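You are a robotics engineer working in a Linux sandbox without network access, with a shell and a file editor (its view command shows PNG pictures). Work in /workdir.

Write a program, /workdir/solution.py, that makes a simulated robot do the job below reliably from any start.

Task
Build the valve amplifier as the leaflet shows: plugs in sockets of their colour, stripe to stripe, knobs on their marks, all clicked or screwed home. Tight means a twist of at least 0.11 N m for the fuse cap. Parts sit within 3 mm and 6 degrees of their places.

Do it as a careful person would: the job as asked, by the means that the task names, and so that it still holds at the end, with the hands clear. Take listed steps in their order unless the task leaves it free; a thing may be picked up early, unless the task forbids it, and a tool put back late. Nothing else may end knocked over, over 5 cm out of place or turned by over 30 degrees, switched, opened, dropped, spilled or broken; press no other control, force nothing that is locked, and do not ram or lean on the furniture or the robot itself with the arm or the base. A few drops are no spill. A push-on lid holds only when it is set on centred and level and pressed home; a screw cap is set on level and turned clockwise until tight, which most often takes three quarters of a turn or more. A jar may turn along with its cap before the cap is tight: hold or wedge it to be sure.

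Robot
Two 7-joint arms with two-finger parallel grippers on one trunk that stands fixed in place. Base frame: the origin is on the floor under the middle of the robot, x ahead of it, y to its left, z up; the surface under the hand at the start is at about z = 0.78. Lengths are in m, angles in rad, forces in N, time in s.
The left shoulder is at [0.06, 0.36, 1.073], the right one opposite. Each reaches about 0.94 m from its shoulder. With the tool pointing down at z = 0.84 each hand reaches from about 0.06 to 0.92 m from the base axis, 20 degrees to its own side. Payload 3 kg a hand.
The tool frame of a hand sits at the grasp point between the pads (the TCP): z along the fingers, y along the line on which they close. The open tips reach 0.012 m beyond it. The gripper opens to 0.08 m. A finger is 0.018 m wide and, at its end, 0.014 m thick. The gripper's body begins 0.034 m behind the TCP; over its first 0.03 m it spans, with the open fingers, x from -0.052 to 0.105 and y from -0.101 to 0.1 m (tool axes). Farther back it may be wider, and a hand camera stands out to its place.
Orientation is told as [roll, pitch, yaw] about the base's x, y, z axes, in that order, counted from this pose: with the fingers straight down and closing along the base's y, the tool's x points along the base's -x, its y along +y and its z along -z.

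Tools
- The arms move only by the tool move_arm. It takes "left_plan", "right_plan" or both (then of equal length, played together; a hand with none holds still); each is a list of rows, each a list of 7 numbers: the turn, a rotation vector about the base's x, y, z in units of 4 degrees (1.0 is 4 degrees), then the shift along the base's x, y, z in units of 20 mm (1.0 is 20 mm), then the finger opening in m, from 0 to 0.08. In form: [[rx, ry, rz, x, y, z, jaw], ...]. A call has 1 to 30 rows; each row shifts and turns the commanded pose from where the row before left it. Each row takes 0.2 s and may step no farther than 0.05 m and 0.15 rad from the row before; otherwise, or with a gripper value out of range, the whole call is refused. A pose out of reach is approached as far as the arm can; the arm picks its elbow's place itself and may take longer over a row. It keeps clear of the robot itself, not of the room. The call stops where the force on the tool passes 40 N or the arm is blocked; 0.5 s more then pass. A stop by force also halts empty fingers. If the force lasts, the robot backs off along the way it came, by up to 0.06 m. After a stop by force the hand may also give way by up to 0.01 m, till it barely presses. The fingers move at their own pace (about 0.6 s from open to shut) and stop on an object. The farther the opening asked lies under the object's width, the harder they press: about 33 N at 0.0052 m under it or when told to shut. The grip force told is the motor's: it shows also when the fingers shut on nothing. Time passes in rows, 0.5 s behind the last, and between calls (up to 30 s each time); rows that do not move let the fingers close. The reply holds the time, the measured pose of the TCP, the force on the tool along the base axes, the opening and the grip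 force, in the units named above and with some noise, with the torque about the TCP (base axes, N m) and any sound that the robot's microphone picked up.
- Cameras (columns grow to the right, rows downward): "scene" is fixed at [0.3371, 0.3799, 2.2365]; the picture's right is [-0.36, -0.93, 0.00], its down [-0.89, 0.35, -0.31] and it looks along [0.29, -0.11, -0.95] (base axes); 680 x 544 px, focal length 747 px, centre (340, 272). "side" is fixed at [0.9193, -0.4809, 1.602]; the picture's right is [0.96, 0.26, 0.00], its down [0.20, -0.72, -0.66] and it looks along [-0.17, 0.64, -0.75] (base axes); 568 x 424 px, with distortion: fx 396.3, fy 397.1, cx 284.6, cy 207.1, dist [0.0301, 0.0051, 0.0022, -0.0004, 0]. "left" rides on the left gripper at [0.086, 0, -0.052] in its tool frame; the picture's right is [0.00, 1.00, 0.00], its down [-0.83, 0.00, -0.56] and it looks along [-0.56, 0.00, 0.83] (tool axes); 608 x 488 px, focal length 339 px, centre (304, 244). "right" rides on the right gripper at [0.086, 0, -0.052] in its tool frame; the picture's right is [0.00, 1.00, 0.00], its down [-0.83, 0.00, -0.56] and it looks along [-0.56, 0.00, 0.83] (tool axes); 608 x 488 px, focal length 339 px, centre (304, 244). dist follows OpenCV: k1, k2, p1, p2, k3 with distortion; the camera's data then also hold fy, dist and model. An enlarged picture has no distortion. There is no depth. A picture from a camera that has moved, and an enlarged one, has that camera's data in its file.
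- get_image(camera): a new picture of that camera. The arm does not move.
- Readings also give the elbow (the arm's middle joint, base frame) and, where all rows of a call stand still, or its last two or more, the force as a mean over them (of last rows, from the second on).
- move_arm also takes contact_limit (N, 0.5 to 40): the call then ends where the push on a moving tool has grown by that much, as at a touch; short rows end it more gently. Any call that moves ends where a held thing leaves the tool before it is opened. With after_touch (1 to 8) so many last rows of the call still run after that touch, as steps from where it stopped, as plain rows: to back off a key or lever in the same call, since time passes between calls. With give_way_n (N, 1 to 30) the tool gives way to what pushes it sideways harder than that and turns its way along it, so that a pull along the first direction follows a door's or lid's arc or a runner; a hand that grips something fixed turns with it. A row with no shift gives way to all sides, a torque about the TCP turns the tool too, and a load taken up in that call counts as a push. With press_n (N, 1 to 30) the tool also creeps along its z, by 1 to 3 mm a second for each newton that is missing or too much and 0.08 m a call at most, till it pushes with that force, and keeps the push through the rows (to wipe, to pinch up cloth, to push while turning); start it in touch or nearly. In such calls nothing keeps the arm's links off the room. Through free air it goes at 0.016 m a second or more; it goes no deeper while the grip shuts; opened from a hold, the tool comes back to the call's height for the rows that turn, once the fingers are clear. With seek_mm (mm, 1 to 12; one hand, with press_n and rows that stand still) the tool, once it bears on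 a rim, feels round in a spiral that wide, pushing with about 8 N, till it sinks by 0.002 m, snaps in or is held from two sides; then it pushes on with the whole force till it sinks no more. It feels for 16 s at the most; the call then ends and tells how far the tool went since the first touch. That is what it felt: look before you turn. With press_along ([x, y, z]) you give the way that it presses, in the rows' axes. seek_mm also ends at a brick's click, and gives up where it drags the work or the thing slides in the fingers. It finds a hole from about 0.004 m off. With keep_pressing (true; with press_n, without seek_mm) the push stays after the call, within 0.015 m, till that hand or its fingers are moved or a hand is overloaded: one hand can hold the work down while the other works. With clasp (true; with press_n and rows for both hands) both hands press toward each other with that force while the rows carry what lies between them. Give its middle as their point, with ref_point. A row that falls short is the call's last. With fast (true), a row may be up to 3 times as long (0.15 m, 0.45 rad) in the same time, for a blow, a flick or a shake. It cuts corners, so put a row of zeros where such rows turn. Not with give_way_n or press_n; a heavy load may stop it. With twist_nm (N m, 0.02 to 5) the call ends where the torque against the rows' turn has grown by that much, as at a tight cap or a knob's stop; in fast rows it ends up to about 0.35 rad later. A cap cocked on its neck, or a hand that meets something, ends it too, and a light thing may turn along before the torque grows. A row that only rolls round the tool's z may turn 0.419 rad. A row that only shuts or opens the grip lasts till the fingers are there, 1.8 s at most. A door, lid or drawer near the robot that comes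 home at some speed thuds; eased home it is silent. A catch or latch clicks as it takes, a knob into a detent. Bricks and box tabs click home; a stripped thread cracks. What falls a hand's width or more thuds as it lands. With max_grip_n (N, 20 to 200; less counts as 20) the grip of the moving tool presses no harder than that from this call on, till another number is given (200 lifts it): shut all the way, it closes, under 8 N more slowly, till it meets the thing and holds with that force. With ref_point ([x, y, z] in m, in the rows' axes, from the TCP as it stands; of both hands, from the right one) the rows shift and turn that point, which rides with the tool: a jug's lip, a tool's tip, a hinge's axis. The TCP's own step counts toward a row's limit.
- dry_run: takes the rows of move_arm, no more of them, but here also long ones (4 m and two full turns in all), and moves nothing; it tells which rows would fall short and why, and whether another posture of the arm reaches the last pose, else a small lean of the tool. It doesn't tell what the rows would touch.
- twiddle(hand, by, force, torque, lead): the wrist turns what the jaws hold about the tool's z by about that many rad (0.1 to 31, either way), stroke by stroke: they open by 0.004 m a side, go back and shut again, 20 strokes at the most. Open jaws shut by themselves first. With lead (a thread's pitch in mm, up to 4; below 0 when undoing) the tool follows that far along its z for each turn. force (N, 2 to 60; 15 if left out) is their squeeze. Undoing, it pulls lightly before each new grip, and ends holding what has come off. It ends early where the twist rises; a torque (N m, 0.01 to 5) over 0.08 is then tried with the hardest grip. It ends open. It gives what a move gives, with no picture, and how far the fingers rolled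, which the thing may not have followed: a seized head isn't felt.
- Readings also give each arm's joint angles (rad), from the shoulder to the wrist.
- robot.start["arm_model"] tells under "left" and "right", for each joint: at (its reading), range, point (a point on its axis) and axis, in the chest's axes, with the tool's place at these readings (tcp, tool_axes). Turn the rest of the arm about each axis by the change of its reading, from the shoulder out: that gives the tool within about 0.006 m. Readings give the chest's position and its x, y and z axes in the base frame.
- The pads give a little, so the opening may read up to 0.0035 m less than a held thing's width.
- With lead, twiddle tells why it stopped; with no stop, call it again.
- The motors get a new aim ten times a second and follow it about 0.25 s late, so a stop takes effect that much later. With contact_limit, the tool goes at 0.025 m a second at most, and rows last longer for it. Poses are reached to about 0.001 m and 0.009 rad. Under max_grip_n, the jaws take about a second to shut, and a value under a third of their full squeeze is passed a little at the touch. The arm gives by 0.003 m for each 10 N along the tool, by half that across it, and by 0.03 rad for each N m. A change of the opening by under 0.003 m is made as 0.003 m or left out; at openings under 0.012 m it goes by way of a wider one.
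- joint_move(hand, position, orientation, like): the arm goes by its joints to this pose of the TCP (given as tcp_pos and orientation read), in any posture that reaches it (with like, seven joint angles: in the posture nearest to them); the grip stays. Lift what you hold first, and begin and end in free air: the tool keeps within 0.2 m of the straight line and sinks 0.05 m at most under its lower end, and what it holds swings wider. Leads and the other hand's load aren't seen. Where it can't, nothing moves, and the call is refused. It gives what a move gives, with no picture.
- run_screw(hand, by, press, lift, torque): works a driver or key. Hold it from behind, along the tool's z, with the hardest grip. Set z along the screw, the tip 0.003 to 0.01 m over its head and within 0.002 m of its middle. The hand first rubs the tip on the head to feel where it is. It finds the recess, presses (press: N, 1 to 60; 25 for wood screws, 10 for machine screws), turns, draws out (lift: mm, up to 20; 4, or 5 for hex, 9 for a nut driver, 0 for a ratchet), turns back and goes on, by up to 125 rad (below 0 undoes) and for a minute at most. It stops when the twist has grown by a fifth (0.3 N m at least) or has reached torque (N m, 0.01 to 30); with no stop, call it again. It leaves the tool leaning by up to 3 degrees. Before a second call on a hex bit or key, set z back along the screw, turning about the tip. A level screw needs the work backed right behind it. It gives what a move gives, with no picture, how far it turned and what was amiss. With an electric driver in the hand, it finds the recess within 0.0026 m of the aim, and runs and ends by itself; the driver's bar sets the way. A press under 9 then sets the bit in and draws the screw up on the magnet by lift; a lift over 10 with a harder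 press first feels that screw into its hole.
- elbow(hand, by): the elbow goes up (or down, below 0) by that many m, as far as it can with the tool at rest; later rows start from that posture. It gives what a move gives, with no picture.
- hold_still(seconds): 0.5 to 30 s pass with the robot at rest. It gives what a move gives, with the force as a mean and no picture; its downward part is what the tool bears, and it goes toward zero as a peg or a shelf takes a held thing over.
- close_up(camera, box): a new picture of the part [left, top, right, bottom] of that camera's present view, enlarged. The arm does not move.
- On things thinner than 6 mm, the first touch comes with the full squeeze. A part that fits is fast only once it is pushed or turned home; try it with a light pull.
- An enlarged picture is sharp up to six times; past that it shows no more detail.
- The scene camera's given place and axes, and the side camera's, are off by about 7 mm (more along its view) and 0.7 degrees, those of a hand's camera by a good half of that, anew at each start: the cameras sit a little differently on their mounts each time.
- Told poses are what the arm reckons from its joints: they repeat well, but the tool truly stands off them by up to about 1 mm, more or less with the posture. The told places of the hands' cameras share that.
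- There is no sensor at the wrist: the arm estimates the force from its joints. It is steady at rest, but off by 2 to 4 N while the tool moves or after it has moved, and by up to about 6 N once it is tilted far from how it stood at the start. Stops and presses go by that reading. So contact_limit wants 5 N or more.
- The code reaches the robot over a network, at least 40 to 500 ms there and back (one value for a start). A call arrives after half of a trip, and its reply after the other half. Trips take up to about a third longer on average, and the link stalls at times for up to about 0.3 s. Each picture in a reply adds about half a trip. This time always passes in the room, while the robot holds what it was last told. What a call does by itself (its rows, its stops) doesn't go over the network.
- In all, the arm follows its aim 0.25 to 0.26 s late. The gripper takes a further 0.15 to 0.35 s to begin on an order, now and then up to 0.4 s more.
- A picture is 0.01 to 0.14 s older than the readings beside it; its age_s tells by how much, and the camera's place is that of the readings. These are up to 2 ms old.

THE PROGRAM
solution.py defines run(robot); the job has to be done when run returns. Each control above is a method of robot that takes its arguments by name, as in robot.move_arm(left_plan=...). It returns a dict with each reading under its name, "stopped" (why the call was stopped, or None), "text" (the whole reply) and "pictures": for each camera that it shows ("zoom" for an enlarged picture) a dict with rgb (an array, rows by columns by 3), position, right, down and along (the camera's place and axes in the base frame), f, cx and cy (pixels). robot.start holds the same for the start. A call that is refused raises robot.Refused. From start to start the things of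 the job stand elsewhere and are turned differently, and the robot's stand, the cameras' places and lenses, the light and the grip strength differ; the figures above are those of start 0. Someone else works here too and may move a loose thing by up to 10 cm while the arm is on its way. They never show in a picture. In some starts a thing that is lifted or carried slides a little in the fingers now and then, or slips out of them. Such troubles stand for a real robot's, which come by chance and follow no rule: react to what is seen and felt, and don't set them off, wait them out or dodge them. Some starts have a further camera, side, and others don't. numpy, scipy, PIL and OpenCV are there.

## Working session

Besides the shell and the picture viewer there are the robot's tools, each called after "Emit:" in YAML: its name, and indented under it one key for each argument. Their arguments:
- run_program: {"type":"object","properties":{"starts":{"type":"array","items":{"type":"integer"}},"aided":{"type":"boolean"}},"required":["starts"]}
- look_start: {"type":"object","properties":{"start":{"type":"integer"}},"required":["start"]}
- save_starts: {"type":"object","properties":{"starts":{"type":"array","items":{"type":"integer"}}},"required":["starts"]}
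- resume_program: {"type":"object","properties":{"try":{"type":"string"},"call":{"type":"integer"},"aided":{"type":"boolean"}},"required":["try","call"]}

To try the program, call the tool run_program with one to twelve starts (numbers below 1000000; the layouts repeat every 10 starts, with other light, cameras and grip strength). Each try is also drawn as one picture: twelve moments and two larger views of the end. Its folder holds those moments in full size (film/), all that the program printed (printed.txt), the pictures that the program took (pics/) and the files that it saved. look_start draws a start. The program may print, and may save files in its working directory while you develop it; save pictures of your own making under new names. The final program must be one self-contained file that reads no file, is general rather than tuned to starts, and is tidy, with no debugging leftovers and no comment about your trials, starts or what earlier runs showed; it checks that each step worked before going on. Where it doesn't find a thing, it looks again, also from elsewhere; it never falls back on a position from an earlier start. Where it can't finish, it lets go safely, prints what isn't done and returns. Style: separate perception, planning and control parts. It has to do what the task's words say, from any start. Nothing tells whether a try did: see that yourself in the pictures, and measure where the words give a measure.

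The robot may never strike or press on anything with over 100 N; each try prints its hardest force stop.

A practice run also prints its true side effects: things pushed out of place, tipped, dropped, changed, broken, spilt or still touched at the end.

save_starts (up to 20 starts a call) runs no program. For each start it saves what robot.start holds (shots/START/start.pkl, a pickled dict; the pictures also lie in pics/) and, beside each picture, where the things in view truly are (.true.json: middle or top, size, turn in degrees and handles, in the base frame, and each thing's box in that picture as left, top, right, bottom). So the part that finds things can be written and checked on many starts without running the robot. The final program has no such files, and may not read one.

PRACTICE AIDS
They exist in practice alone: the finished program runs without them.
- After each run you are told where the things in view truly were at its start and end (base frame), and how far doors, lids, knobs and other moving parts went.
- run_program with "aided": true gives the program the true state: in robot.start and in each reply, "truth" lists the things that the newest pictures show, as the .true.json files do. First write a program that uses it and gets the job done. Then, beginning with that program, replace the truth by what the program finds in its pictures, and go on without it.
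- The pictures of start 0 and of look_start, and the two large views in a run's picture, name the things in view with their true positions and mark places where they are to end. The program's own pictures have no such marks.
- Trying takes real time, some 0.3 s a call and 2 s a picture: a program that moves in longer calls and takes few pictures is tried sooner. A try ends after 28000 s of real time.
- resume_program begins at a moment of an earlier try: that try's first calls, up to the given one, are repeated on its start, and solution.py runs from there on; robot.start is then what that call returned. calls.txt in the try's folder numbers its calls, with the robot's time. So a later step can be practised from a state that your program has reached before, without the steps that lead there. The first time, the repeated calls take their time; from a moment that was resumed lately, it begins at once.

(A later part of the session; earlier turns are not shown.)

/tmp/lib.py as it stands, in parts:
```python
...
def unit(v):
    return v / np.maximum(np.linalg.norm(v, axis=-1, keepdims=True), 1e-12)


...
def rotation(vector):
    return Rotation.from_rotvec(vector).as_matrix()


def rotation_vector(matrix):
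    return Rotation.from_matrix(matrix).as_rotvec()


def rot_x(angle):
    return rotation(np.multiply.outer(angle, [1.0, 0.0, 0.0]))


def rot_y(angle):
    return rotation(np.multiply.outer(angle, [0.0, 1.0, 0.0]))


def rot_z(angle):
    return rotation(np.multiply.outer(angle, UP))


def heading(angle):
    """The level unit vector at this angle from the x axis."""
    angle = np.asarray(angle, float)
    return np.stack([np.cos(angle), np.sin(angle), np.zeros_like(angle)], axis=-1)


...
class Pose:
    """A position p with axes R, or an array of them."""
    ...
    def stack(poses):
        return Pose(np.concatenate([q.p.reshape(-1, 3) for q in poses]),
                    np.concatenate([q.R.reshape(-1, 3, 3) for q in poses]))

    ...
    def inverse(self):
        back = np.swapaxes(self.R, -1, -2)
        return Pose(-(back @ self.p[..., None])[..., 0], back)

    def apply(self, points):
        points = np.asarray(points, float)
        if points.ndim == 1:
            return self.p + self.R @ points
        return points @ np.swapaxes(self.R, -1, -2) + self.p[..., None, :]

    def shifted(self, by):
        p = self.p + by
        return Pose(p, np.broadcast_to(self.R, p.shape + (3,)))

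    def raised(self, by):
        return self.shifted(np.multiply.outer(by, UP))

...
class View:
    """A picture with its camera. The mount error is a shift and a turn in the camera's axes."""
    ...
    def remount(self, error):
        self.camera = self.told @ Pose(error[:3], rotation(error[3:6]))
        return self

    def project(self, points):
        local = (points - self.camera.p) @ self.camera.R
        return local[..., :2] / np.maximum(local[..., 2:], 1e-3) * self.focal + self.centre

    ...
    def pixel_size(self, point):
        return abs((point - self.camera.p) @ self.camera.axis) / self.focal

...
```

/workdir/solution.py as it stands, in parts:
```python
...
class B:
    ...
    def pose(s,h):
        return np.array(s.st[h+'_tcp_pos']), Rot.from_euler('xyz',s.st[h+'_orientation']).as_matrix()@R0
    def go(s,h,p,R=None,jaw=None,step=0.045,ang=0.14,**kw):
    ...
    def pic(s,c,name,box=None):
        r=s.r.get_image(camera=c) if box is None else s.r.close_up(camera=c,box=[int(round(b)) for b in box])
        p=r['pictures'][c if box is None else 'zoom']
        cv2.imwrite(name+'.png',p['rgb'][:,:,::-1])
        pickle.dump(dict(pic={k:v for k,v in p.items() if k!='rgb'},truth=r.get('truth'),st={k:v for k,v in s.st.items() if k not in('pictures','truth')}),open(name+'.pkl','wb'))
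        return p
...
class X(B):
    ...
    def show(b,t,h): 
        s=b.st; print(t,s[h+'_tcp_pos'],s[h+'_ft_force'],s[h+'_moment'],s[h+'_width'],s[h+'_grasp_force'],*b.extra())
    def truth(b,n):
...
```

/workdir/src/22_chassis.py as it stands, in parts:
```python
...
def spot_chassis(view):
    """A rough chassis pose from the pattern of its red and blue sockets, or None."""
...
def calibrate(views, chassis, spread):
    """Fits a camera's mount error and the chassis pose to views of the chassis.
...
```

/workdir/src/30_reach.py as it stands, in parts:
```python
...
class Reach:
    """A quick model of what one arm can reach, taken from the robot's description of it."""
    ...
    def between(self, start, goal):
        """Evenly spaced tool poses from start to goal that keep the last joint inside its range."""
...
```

View /tmp/m.png

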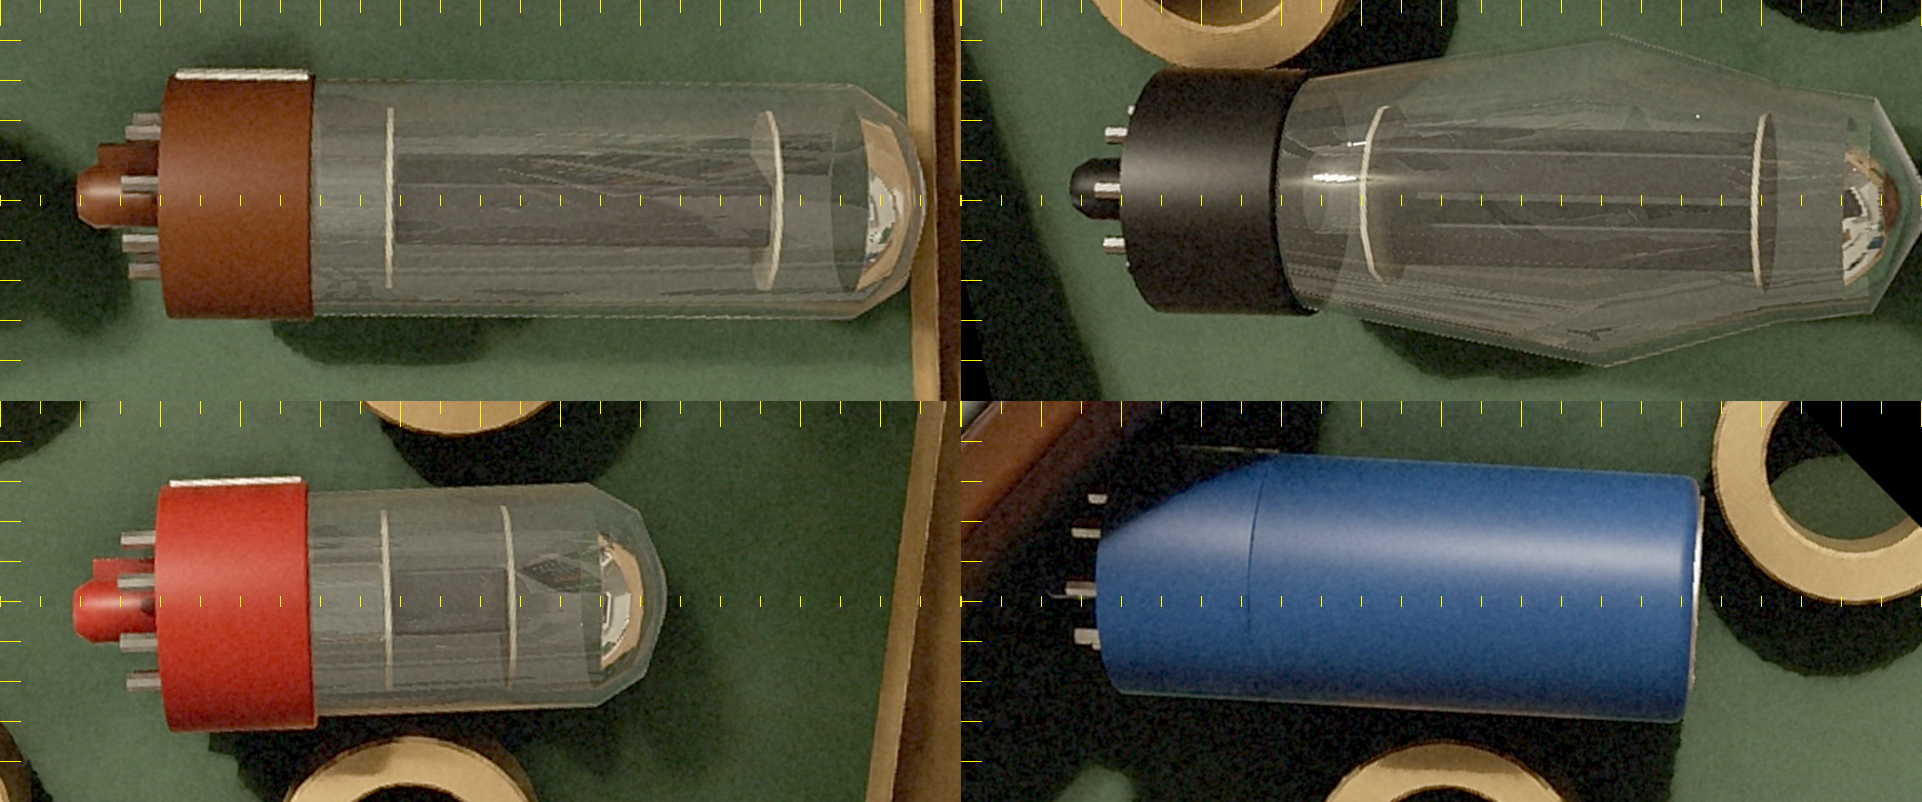

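```bash
cd /workdir && cat > src/10_kit.py <<'E'
# ======================================================================================
# The kit
#
# The chassis frame lies on the deck under the black socket, x toward the transformers.
# A part's frame lies in the face that it sits on; at home its axes are the chassis's, so
# a plug's stripe is on its -x side and a knob's pointer on its +x side.
# ======================================================================================

TABLE_HEIGHT = 0.78
MAT_THICKNESS = 8 * MM
DECK_HEIGHT = 46 * MM
SOCKET_HEIGHT = 12 * MM
RING_HEIGHT = 13 * MM
PLUG_RADIUS = 15.5 * MM
PLUG_HEIGHT = 18.5 * MM


def spaced(low, high, step):
    return np.linspace(low, high, int(np.ceil(np.max(np.abs(np.subtract(high, low))) / step)) + 1)


class Turned:
    """A solid of revolution about z, from (z, radius) pairs in millimetres."""

    def __init__(self, *profile):
        self.profile = np.array(profile) * MM
        self.bottom, self.top = self.profile[[0, -1], 0]
        self.radius = self.profile[:, 1].max()

    def radius_at(self, z):
        return np.interp(z, *self.profile.T, left=0, right=0)

    def holds(self, points, margin=0.0):
        z = points[..., 2]
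        radius = self.radius_at(np.clip(z, self.bottom + 1e-6, self.top - 1e-6))
        return ((np.hypot(points[..., 0], points[..., 1]) < radius + margin)
                & (z > self.bottom - margin) & (z < self.top + margin))

    def surface(self, step):
        corners = [(self.bottom, 0), *self.profile, (self.top, 0)]
        circles = np.concatenate([spaced(a, b, step)[1:] for a, b in zip(corners, corners[1:])])
        return np.concatenate([r * heading(spaced(0, 2 * np.pi, step / max(r, step))) + z * UP for z, r in circles])


class Block:
    """A box, from its x, y and z ranges in millimetres."""

    def __init__(self, *ranges):
        self.low, self.high = np.array(ranges).T * MM
        self.bottom, self.top = self.low[2], self.high[2]
        self.radius = np.linalg.norm((self.high - self.low)[:2]) / 2

    def holds(self, points, margin=0.0):
        return np.all((points > self.low - margin) & (points < self.high + margin), axis=-1)

    def surface(self, step):
        faces = []
        for axis in range(3):
            ticks = [spaced(a, b, step) if k != axis else [a, b] for k, (a, b) in enumerate(zip(self.low, self.high))]
            faces.append(np.stack(np.meshgrid(*ticks), axis=-1).reshape(-1, 3))
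        return np.concatenate(faces)


@dataclass(eq=False)
class Kind:
    name: str
    shape: object
    seats: list             # where parts of this kind go, in the chassis frame (given in mm)
    symmetry: int           # ways round that it fits; 0 for any
    fastening: str          # "rest", "snap" or "screw"
    lead_in: float          # height over its seat at which it meets its counterpart
    grip_heights: tuple     # where the pads may hold it while it stands (given in mm)
    colour: str
    discs: tuple = ()       # heights of the mica discs inside a valve (given in mm)
    plug: bool = False

    def __post_init__(self):
        self.seats, self.grip_heights, self.discs = (
            np.array(values) * MM for values in (self.seats, self.grip_heights, self.discs))
        self.middle = UP * (self.shape.bottom + self.shape.top) / 2


def plug(name, body, places, grip_heights, colour, discs=()):
    base = [(-11, 2.5), (-9, 4), (0, 4), (0, 15.5), (18.5, 15.5)]
    seats = [(x, y, SOCKET_HEIGHT / MM) for x, y in places]
    return Kind(name, Turned(*base, *body), seats, 1, "snap", 11 * MM, grip_heights, colour, discs, plug=True)


COVER = Kind("transformer cover", Block((-29, 29), (-27, 27), (0, 52)),
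             [(72, y, 0) for y in (0, -132, 132)], 2, "rest", 48 * MM, (40, 34), "black")
CAPACITOR = plug("capacitor can", [(70, 15.5), (71, 13)], [(72, -64), (72, 64)], (60, 54), "blue")
RECTIFIER = plug("rectifier valve", [(18.5, 14.5), (56.5, 21), (76, 15), (89, 13.5), (95, 3)],
                 [(0, 0)], (83,), "black", (28.3, 75))
POWER = plug("power valve", [(18.5, 14.5), (85, 14.5), (92.5, 9.5), (95, 3)],
             [(0, y) for y in (-135, -72, 72, 135)], (78, 72), "brown", (28.3, 75))
DRIVER = plug("driver valve", [(18.5, 14), (53.5, 14), (60, 10), (63, 3)],
              [(-68, -98), (-68, 98)], (47, 42), "red", (28, 43))
SHIELD = Kind("valve shield", Turned((0, 18.7), (56, 18.7)),
              [(-68, -98, 0), (-68, 98, 0)], 0, "rest", 76 * MM, (47,), "metal")
KNOB = Kind("control knob", Turned((0, 12), (9, 12), (9, 11), (19, 10.5)),
            [(-74, y, 1) for y in (0, -45, 45)], 1, "snap", 8 * MM, (15, 17), "brass")
JEWEL = Kind("pilot jewel", Turned((0, 10), (10, 10), (15, 8.5), (17, 4)),
             [(-82, -151, 3)], 0, "snap", 10 * MM, (11, 13), "green")
FUSE_CAP = Kind("fuse cap", Turned((0, 11.5), (9, 11.5), (9, 12), (19, 12)),
                [(-82, 151, 4)], 0, "screw", 10 * MM, (19,), "black")
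LEAFLET = (COVER, CAPACITOR, RECTIFIER, POWER, DRIVER, SHIELD, KNOB, JEWEL, FUSE_CAP)

RING = Kind("stand ring", Turned((0, 18), (RING_HEIGHT / MM, 18)), [], 0, "rest", 0.0, (), "wood")
RING_BORE = 12 * MM
CHASSIS_BODY = Block((-113, 105), (-177, 177), (-DECK_HEIGHT / MM, 0))
CHASSIS_SOLIDS = (
    [(CHASSIS_BODY, np.zeros(3))]
    + [(Block((-113, 105), (-4.5, 4.5), (0, 2)), np.array([0, side * 172.5, 0]) * MM) for side in (-1, 1)]
    + [(Block((-24, 24), (-22, 22), (0, 48)), seat) for seat in COVER.seats]
    + [(Turned((-12, 15.5), (0, 15.5)), seat) for kind in LEAFLET if kind.plug for seat in kind.seats]
    + [(Turned((-1, 3), (8, 3)), seat) for seat in KNOB.seats]
    + [(Turned((-4, 11), (0, 11), (0, 6), (10, 6)), kind.seats[0]) for kind in (JEWEL, FUSE_CAP)])
MAT = Block((-205, 197), (-450, 450), (-(DECK_HEIGHT + MAT_THICKNESS) / MM, -DECK_HEIGHT / MM))


@dataclass(eq=False)
class Part:
    kind: Kind
    pose: Pose
    score: float = 0.0      # how well it fitted the pictures
    seat: int = None        # the seat that it has been built into
    failures: int = 0

    @property
    def middle(self):
        return self.pose.apply(self.kind.middle)

    @property
    def standing(self):
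        return self.pose.lean < 30 * DEG


PAD_AHEAD = 3.4 * MM        # from the TCP to the middle of the pads
CAMERA_MOUNT = Pose([0.087, 0.0, -0.053], rot_y(-34.2 * DEG) @ rot_z(np.pi / 2))


def finger_solids(opening):
    """The two fingers as blocks in the tool frame."""
    steps = [((-9, 9), (0, 14.5), (-5, 12)), ((-9.5, 9.5), (8, 19), (-12, -5)),
             ((-10, 10), (11, 23), (-19, -12)), ((-10.5, 10.5), (10, 26), (-34, -19))]
    return [(Block(*ranges), Pose(R=rot_z(turn)) @ Pose([0, opening / 2, 0]))
            for ranges in steps for turn in (0, np.pi)]


HAND_SOLIDS = [
    (Block((-21, 21), (-101, 101), (-48, -34)), Pose()),
    (Block((-25, 25), (-103, 103), (-66, -48)), Pose()),
    (Block((-31, 31), (-104, 104), (-105, -66)), Pose()),
    (Block((-52, -25), (-16, 16), (-82, -45)), Pose()),
    (Block((-15, 15), (-13, 13), (-12, 12)), Pose([0.088, 0, -0.066], CAMERA_MOUNT.R)),
    (Block((-32, 32), (-6, 6), (-6, 6)), Pose([0.056, 0, -0.083], rot_y(-20 * DEG))),
    (Turned((-290, 48), (-100, 45)), Pose())]


E
cat > src/32_space.py <<'E'
def solid_points(solids, step):
    return np.concatenate([pose.apply(shape.surface(step)) for shape, pose in solids])


HAND_POINTS = np.concatenate([solid_points(HAND_SOLIDS[:1], 7 * MM), solid_points(HAND_SOLIDS[1:3], 21 * MM),
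                              solid_points(HAND_SOLIDS[3:6], 9 * MM), solid_points(HAND_SOLIDS[6:], 25 * MM)])


def hand_points(opening):
    return np.concatenate([HAND_POINTS, solid_points(finger_solids(opening), 6.5 * MM)])


class Space:
    """The bench as a height map. What clears it can also be lifted straight up."""

    CELL = 1 * MM
    MARGINS = np.array([1, 3, 6, 11, 22]) * MM
    HEADROOM = np.array([1, 2.5, 3, 4, 20]) * MM
    LOW, HIGH = np.array([-0.30, -0.75]), np.array([0.45, 0.75])
    _surfaces = {}

    def __init__(self, chassis, parts, floor=0.0):
        self.frame = chassis.inverse()
        x, y = (np.arange(a, b, self.CELL) for a, b in zip(self.LOW, self.HIGH))
        on_mat = np.outer((x > MAT.low[0]) & (x < MAT.high[0]), (y > MAT.low[1]) & (y < MAT.high[1]))
        heights = np.where(on_mat, MAT.top, MAT.bottom) + floor
        # The leaflet and the appliances behind the mat lean away from it.
        behind = np.maximum(x - MAT.high[0] - 10 * MM, 0)[:, None]
        leaflet = np.where(behind > 0, MAT.top + 50 * MM + 1.8 * behind, -1)
        heights = np.maximum(heights, np.where(abs(y) < 0.225, leaflet, MAT.bottom + 1.6 * behind - 15 * MM))
        self.heights = heights.astype(np.float32)
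        for shape, place in CHASSIS_SOLIDS:
            self._add(shape, Pose(place))
        for part in parts:
            self._add(part.kind.shape, self.frame @ part.pose)
        self.heights = cv2.morphologyEx(self.heights, cv2.MORPH_CLOSE, np.ones((3, 3), np.uint8))
        self.grown = [self.heights]
        for extra in np.diff(self.MARGINS, prepend=0):
            size = 2 * round(extra / self.CELL) + 1
            self.grown.append(cv2.dilate(self.grown[-1], cv2.getStructuringElement(cv2.MORPH_ELLIPSE, (size, size))))
        del self.grown[0]

    def _cells(self, local):
        index = np.rint((local[..., :2] - self.LOW.astype(local.dtype)) / self.CELL).astype(np.int32)
        rows, columns = self.heights.shape
        return np.clip(index[..., 0], 0, rows - 1) * columns + np.clip(index[..., 1], 0, columns - 1)

    def _add(self, shape, pose):
        if shape not in self._surfaces:
            self._surfaces[shape] = shape.surface(self.CELL)
        points = pose.apply(self._surfaces[shape])
        np.maximum.at(self.heights.ravel(), self._cells(points), points[:, 2].astype(np.float32))

    def gaps(self, poses, points, levels=slice(None)):
        """For each margin and each pose, the least height of the points over the bench."""
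        local = self.frame @ poses
        points = points.astype(np.float32)
        gaps = [np.zeros((len(self.grown[levels]), 0))]
        for first in range(0, len(local), 400):
            some = local[first:first + 400]
            world = points @ np.swapaxes(some.R, 1, 2).astype(np.float32) + some.p[:, None].astype(np.float32)
            cells = self._cells(world)
            gaps.append([(world[..., 2] - heights.ravel()[cells]).min(axis=1) for heights in self.grown[levels]])
        return np.concatenate(gaps, axis=1)

    def room(self, poses, points):
        """1 where the points have plenty of room at a pose, down to 0 where they barely clear, else -1."""
        gaps = self.gaps(poses, points, slice(0, 4))
        grades = np.clip(gaps / self.HEADROOM[:4, None], 0, 1)
        return np.where(grades[0] >= 1, 0.05 + np.array([0.45, 0.3, 0.2]) @ grades[1:], -1.0)

    def lift(self, poses, points):
        """How far each pose has to rise for the points to be safe in fast travel."""
        return np.maximum(self.HEADROOM[-1] - self.gaps(poses, points, slice(-1, None))[0], 0)

    def in_sight(self, eyes, targets):
        """For each eye, the share of the targets that nothing hides."""
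        eyes, targets = self.frame.apply(eyes), self.frame.apply(targets)
        toward = unit(eyes[:, None] - targets)
        points = targets[:, None] + toward[:, :, None] * np.arange(4, 180, 4)[:, None] * MM
        return np.all(points[..., 2] > self.heights.ravel()[self._cells(points)], axis=2).mean(axis=1)


def route(reach, space, start, goal, points):
    """Tool poses that rise, cross over everything and end straight over the goal, or None."""
    def leg(a, b):
        path = reach.between(a, b)
        needed = path.p[:, 2] + space.lift(path, points)
        arch = np.minimum(np.maximum.accumulate(needed), np.maximum.accumulate(needed[::-1])[::-1])
        return path.raised(arch - path.p[:, 2])

    def drawn_in(pose, by):
        pose = pose.raised(space.lift(Pose.stack([pose]), points)[0])
        return pose.shifted(by * unit((reach.shoulder - pose.p) * [1, 1, 0]))

    best, most = None, -np.inf
    for by in (0.0, 0.04, 0.1, -0.05):
        stops = [start, drawn_in(start, by), drawn_in(goal, by), goal] if by else [start, goal]
        path = Pose.stack([leg(a, b) for a, b in zip(stops, stops[1:])])
        posture = reach.posture(path)
        jerk = np.linalg.norm(np.diff(path.R, axis=0), axis=(1, 2)).max()
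        merit = posture.ease.min() - 10 * max(jerk - 0.25, 0)
        if merit > most:
            best, most = path, merit
        if most > min(posture.ease[0], posture.ease[-1], 0.1) - 0.05:
            break
    return best if most > -0.6 else None


def viewpoints(reach, space, target, distance, points):
    """Reachable, clear tool poses whose camera has the target in view, and their directions from it."""
    yaw, pitch, above = (a.ravel() for a in np.meshgrid(
        np.arange(0, 360, 15) * DEG, np.array([-40, -28, -14, 0, 14, 28]) * DEG, np.array([4, 18]) * DEG))
    axes = rot_z(yaw) @ rot_y(pitch) @ TOOL_DOWN
    direction = -(axes @ CAMERA_MOUNT.R @ rot_x(above))[..., 2]
    tools = Pose(target + distance * direction - axes @ CAMERA_MOUNT.p, axes)
    keep = np.flatnonzero((reach.posture(tools).ease > 0.3) & (direction[:, 2] > 0.3))
    depth = (space.frame @ tools[keep]).apply(HAND_POINTS[::5])[..., 0].max(axis=1, initial=-1)
    keep = keep[(space.lift(tools[keep], points) == 0) & (depth < MAT.high[0] - 50 * MM)]
    return tools[keep], direction[keep]


E
cat > src/40_arm.py <<'E'
# ======================================================================================
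# Control
# ======================================================================================

class Setback(Exception):
    """A step that did not work out; the hand has to be freed and the bench looked at again."""


class Arm:
    """Moves one hand and takes its camera's pictures."""

    OPEN = 0.08

    def __init__(self, robot, hand):
        self.robot, self.hand = robot, hand
        self.reach = Reach(robot.start["arm_model"][hand], robot.start["chest position"])
        self.mount_error = np.zeros(6)
        self.reply = robot.start
        self.aim = self.pose
        self.jaw = self.OPEN
        self.load = np.zeros((0, 3))
        self.heard = ""
        self.home = Pose(self.reach.shoulder * [1, 1.25, 1] + [0.3, 0, 0], TOOL_DOWN)

    def reading(self, name):
        return self.reply[f"{self.hand}_{name}"]

    @property
    def pose(self):
        turn = Rotation.from_euler("xyz", self.reading("orientation")).as_matrix()
        return Pose(self.reading("tcp_pos"), turn @ TOOL_DOWN)

    @property
    def width(self):
        return self.reading("width")

    @property
    def force(self):
        return np.array(self.reading("ft_force"))

    @property
    def points(self):
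        """The hand and what it holds, as points in the tool frame."""
        return np.concatenate([hand_points(max(self.width, self.jaw)), self.load])

    def note(self, reply):
        self.reply = reply
        self.heard += " ".join(line for line in reply["text"].splitlines() if line.startswith("heard"))
        if reply["stopped"]:
            self.aim = self.pose
        return reply["stopped"]

    def row(self, start, end):
        turn, shift = rotation_vector(end.R @ start.R.T) / (4 * DEG), (end.p - start.p) / (20 * MM)
        return [float(value) for value in (*turn, *shift, self.jaw)]

    def play(self, poses, **options):
        """Goes through the poses, one a row. Returns why it was stopped, if it was."""
        for first in range(0, len(poses), 30):
            some = poses[first:first + 30]
            rows = [self.row(a, b) for a, b in zip([self.aim, *some], some)]
            self.aim = some[-1]
            if self.note(self.robot.move_arm(**{f"{self.hand}_plan": rows}, **options)):
                return self.reply["stopped"]
        return None

    @staticmethod
    def paced(path, step, turn=0.13):
        """The path as a list of poses no farther apart than the step and the turn."""
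        turns = rotation_vector(path.R[1:] @ np.swapaxes(path.R[:-1], 1, 2))
        shifts = np.diff(path.p, axis=0)
        efforts = np.maximum(np.linalg.norm(shifts, axis=1) / step, np.linalg.norm(turns, axis=1) / turn) + 1e-9
        marks = np.concatenate([[0], np.cumsum(efforts)])
        places = np.interp(spaced(0, marks[-1], 1)[1:], marks, np.arange(len(path)))
        legs = np.minimum(places.astype(int), len(shifts) - 1)
        return [Pose(path.p[k] + (s - k) * shifts[k], rotation((s - k) * turns[k]) @ path.R[k])
                for s, k in zip(places, legs)]

    def line(self, goal, step=15 * MM, **options):
        return self.play(self.paced(Pose.stack([self.aim, goal]), step), **options)

    def set_jaw(self, opening, **options):
        self.jaw = float(np.clip(opening, 0, self.OPEN))
        self.play([self.aim], **options)

    def travel(self, space, goal):
        """Goes to a pose in free air, over whatever stands between."""
        path = route(self.reach, space, self.aim, goal, self.points)
        if path is None:
            raise Setback(f"the {self.hand} arm finds no way")
        rise = self.paced(Pose.stack([self.aim, path[0]]), 20 * MM)
        sink = self.paced(Pose.stack([path[-1], goal]), 20 * MM)
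        stopped = self.play(rise + self.paced(path, 40 * MM) + [path[-1]] + sink)
        if not stopped and np.linalg.norm(self.pose.p - goal.p) > 2 * MM:
            self.aim = self.pose
            stopped = self.line(goal)
        if stopped or np.linalg.norm(self.pose.p - goal.p) > 4 * MM:
            self.aim = self.pose
            raise Setback(f"the {self.hand} arm did not arrive ({stopped or 'out of reach'})")

    def picture(self, target=None, radius=None):
        """A view through the hand's camera, enlarged to a ball round the target if one is given."""
        if target is None:
            picture = self.robot.get_image(camera=self.hand)["pictures"][self.hand]
        else:
            whole = View(self.robot.start["pictures"][self.hand])
            whole.told = self.pose @ CAMERA_MOUNT
            whole.remount(self.mount_error)
            half = whole.size / 2 * np.clip(2 * radius / whole.pixel_size(target) / whole.size[1], 1 / 6, 0.95)
            middle = np.clip(whole.project(target), half, whole.size - half)
            box = [int(round(edge)) for edge in (*(middle - half), *(middle + half))]
            picture = self.robot.close_up(camera=self.hand, box=box)["pictures"]["zoom"]
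        return View(picture, self.mount_error, self.pose, self.width)


E
cat > dev/c1.py <<'E'
import pickle, time
def calib(arm, chassis, space, spread):
    tools, dirs = viewpoints(arm.reach, space, chassis.p, 0.27, arm.points)
    chosen=[int(np.argmax(dirs[:,2]-0.1*np.linalg.norm(tools.R-arm.pose.R,axis=(1,2))))]
    feat=np.concatenate([tools.R[:,:,0],2*tools.R[:,:,2]],1)
    ok=dirs[:,2]>0.62
    for _ in range(6):
        d=np.min([np.linalg.norm(feat-feat[c],axis=1) for c in chosen],0)*ok
        chosen.append(int(np.argmax(d)))
    chosen.sort(key=lambda c: arm.reach.posture(tools[c]).roll)
    views=[]
    for c in chosen:
        try: arm.travel(space, tools[c]); views.append(arm.picture(chassis.p,0.15))
        except Setback as e: print(e)
    m,c,n=calibrate(views,chassis,spread)
    arm.mount_error=m
    print(arm.hand,len(tools),n,(m*1000).round(1),c.p.round(4),round(float(c.yaw),4))
    return c,views
def run(robot):
    t0=time.time()
    arms=[Arm(robot,h) for h in HANDS]
    chassis=next(c for c in (spot_chassis(View(robot.start['pictures'][k])) for k in ('left','right','scene')) if c is not None)
    space=Space(chassis,[],0.115)
    out={'survey':[],'calib':{},'close':[]}
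    for a in arms: a.travel(space,a.home)
    r=robot.get_image(camera='scene'); out['scene']=View(r['pictures']['scene']); truth=out['truth']=r['truth']
    for a,side in zip(arms,(1,-1)):
        chassis,out['calib'][a.hand]=calib(a,chassis,space,[.004,.007,.03,.1])
        out['chassis_'+a.hand]=chassis
        for x,y in [(-.12,.08),(.1,.08),(.1,.28),(.08,.48),(-.12,.48),(-.12,.28)]:
            q=chassis.apply([x,y*side,-DECK_HEIGHT])
            tools,dirs=viewpoints(a.reach,space,q,0.33,a.points)
            c=int(np.argmax(dirs[:,2]-0.02*abs(a.reach.posture(tools).roll-a.reach.posture(a.pose).roll)))
            try: a.travel(space,tools[c]); out['survey'].append(a.picture())
            except Setback as e: print(e)
        a.travel(space,a.home)
    dump=lambda v: dict(rgb=v.rgb,position=v.camera.p,right=v.camera.R[:,0],down=v.camera.R[:,1],along=v.camera.R[:,2],f=v.focal,cx=v.centre[0]+.5,cy=v.centre[1]+.5,tool=v.tool and (v.tool.p,v.tool.R),opening=v.opening)
    pickle.dump(dict(survey=[dump(v) for v in out['survey']],scene=dump(out['scene']),truth=truth,chassis=[(out['chassis_'+h].p,out['chassis_'+h].R) for h in HANDS]),open('data.pkl','wb'))
    print(time.time()-t0)
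E
cat src/*.py dev/c1.py > solution.py
```

```text
(no output)
```

Emit:
run_program:
  starts: [0]
  aided: true

```text
start 0: the program ran to its end; ended at 118 s after 61 calls; force stops 0; side effects: none; picture: runs/008_start0/film.png
truly, at the start (base frame, m): transformer cover middle [0.924, -0.095, 0.814], turned 167.0 degrees; transformer cover middle [0.764, -0.13, 0.814], turned -18.0 degrees; transformer cover middle [0.893, 0.197, 0.814], turned -174.0 degrees; valve shield middle [0.768, -0.056, 0.816], turned 98.0 degrees; valve shield middle [0.579, 0.119, 0.816], turned -125.0 degrees; power valve middle [0.562, 0.277, 0.803], turned 46.0 degrees; power valve middle [0.561, 0.332, 0.803], turned -156.0 degrees; power valve middle [0.65, 0.591, 0.803], turned -21.0 degrees; power valve middle [0.808, 0.582, 0.803], turned 170.0 degrees; rectifier valve middle [0.788, 0.465, 0.809], turned 169.0 degrees; driver valve middle [0.716, 0.567, 0.803], turned 174.0 degrees; driver valve middle [0.555, 0.591, 0.803], turned 108.0 degrees; capacitor can middle [0.655, 0.402, 0.804], turned -139.0 degrees; capacitor can middle [0.537, 0.44, 0.803], turned 73.0 degrees; control knob middle [0.658, -0.016, 0.797], turned 75.0 degrees; control knob middle [0.657, -0.112, 0.797], turned -130.0 degrees
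truly, at the end (base frame, m): transformer cover middle [0.924, -0.095, 0.814], turned 167.0 degrees; transformer cover middle [0.764, -0.13, 0.814], turned -18.0 degrees; transformer cover middle [0.893, 0.197, 0.814], turned -174.0 degrees; valve shield middle [0.768, -0.056, 0.816], turned 98.0 degrees; valve shield middle [0.579, 0.119, 0.816], turned -125.0 degrees; power valve middle [0.562, 0.277, 0.803], turned 46.0 degrees; power valve middle [0.561, 0.332, 0.803], turned -156.0 degrees; power valve middle [0.65, 0.591, 0.803], turned -21.0 degrees; power valve middle [0.808, 0.582, 0.803], turned 170.0 degrees; rectifier valve middle [0.788, 0.465, 0.809], turned 169.0 degrees; driver valve middle [0.716, 0.567, 0.803], turned 174.0 degrees; driver valve middle [0.555, 0.591, 0.803], turned 108.0 degrees; capacitor can middle [0.655, 0.402, 0.804], turned -139.0 degrees; capacitor can middle [0.537, 0.44, 0.803], turned 73.0 degrees; control knob middle [0.658, -0.016, 0.797], turned 75.0 degrees; control knob middle [0.657, -0.112, 0.797], turned -130.0 degrees
left 141 7 [ 3.8  4.8 -0.2 -3.1  4.2  0.5] [0.7336 0.1896 0.8338] 0.0052
right 41 7 [ 5.3  0.8 -1.1  2.4  1.3  0.6] [0.7341 0.1896 0.8342] -0.0015
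77.35909700393677
```

```bash
cd /workdir && python3 - <<'E'
s=open('dev/c1.py').read()
s=s.replace('''    tools, dirs = viewpoints(arm.reach, space, chassis.p, 0.27, arm.points)
''','''    o=[viewpoints(arm.reach, space, chassis.apply([0,y,0]), 0.27, arm.points) for y in (-.09,.09)]
    tools=Pose.stack([t for t,_ in o]); dirs=np.concatenate([d for _,d in o]); sd=np.repeat([0,1.],[len(d) for _,d in o])
''').replace("2*tools.R[:,:,2]],1)","2*tools.R[:,:,2],sd[:,None]],1)").replace("range(6):","range(7):").replace("arm.picture(chassis.p,0.15)","arm.picture()")
open('dev/c1.py','w').write(s)
E
cat src/*.py dev/c1.py > solution.py
```

```text
(no output)
```

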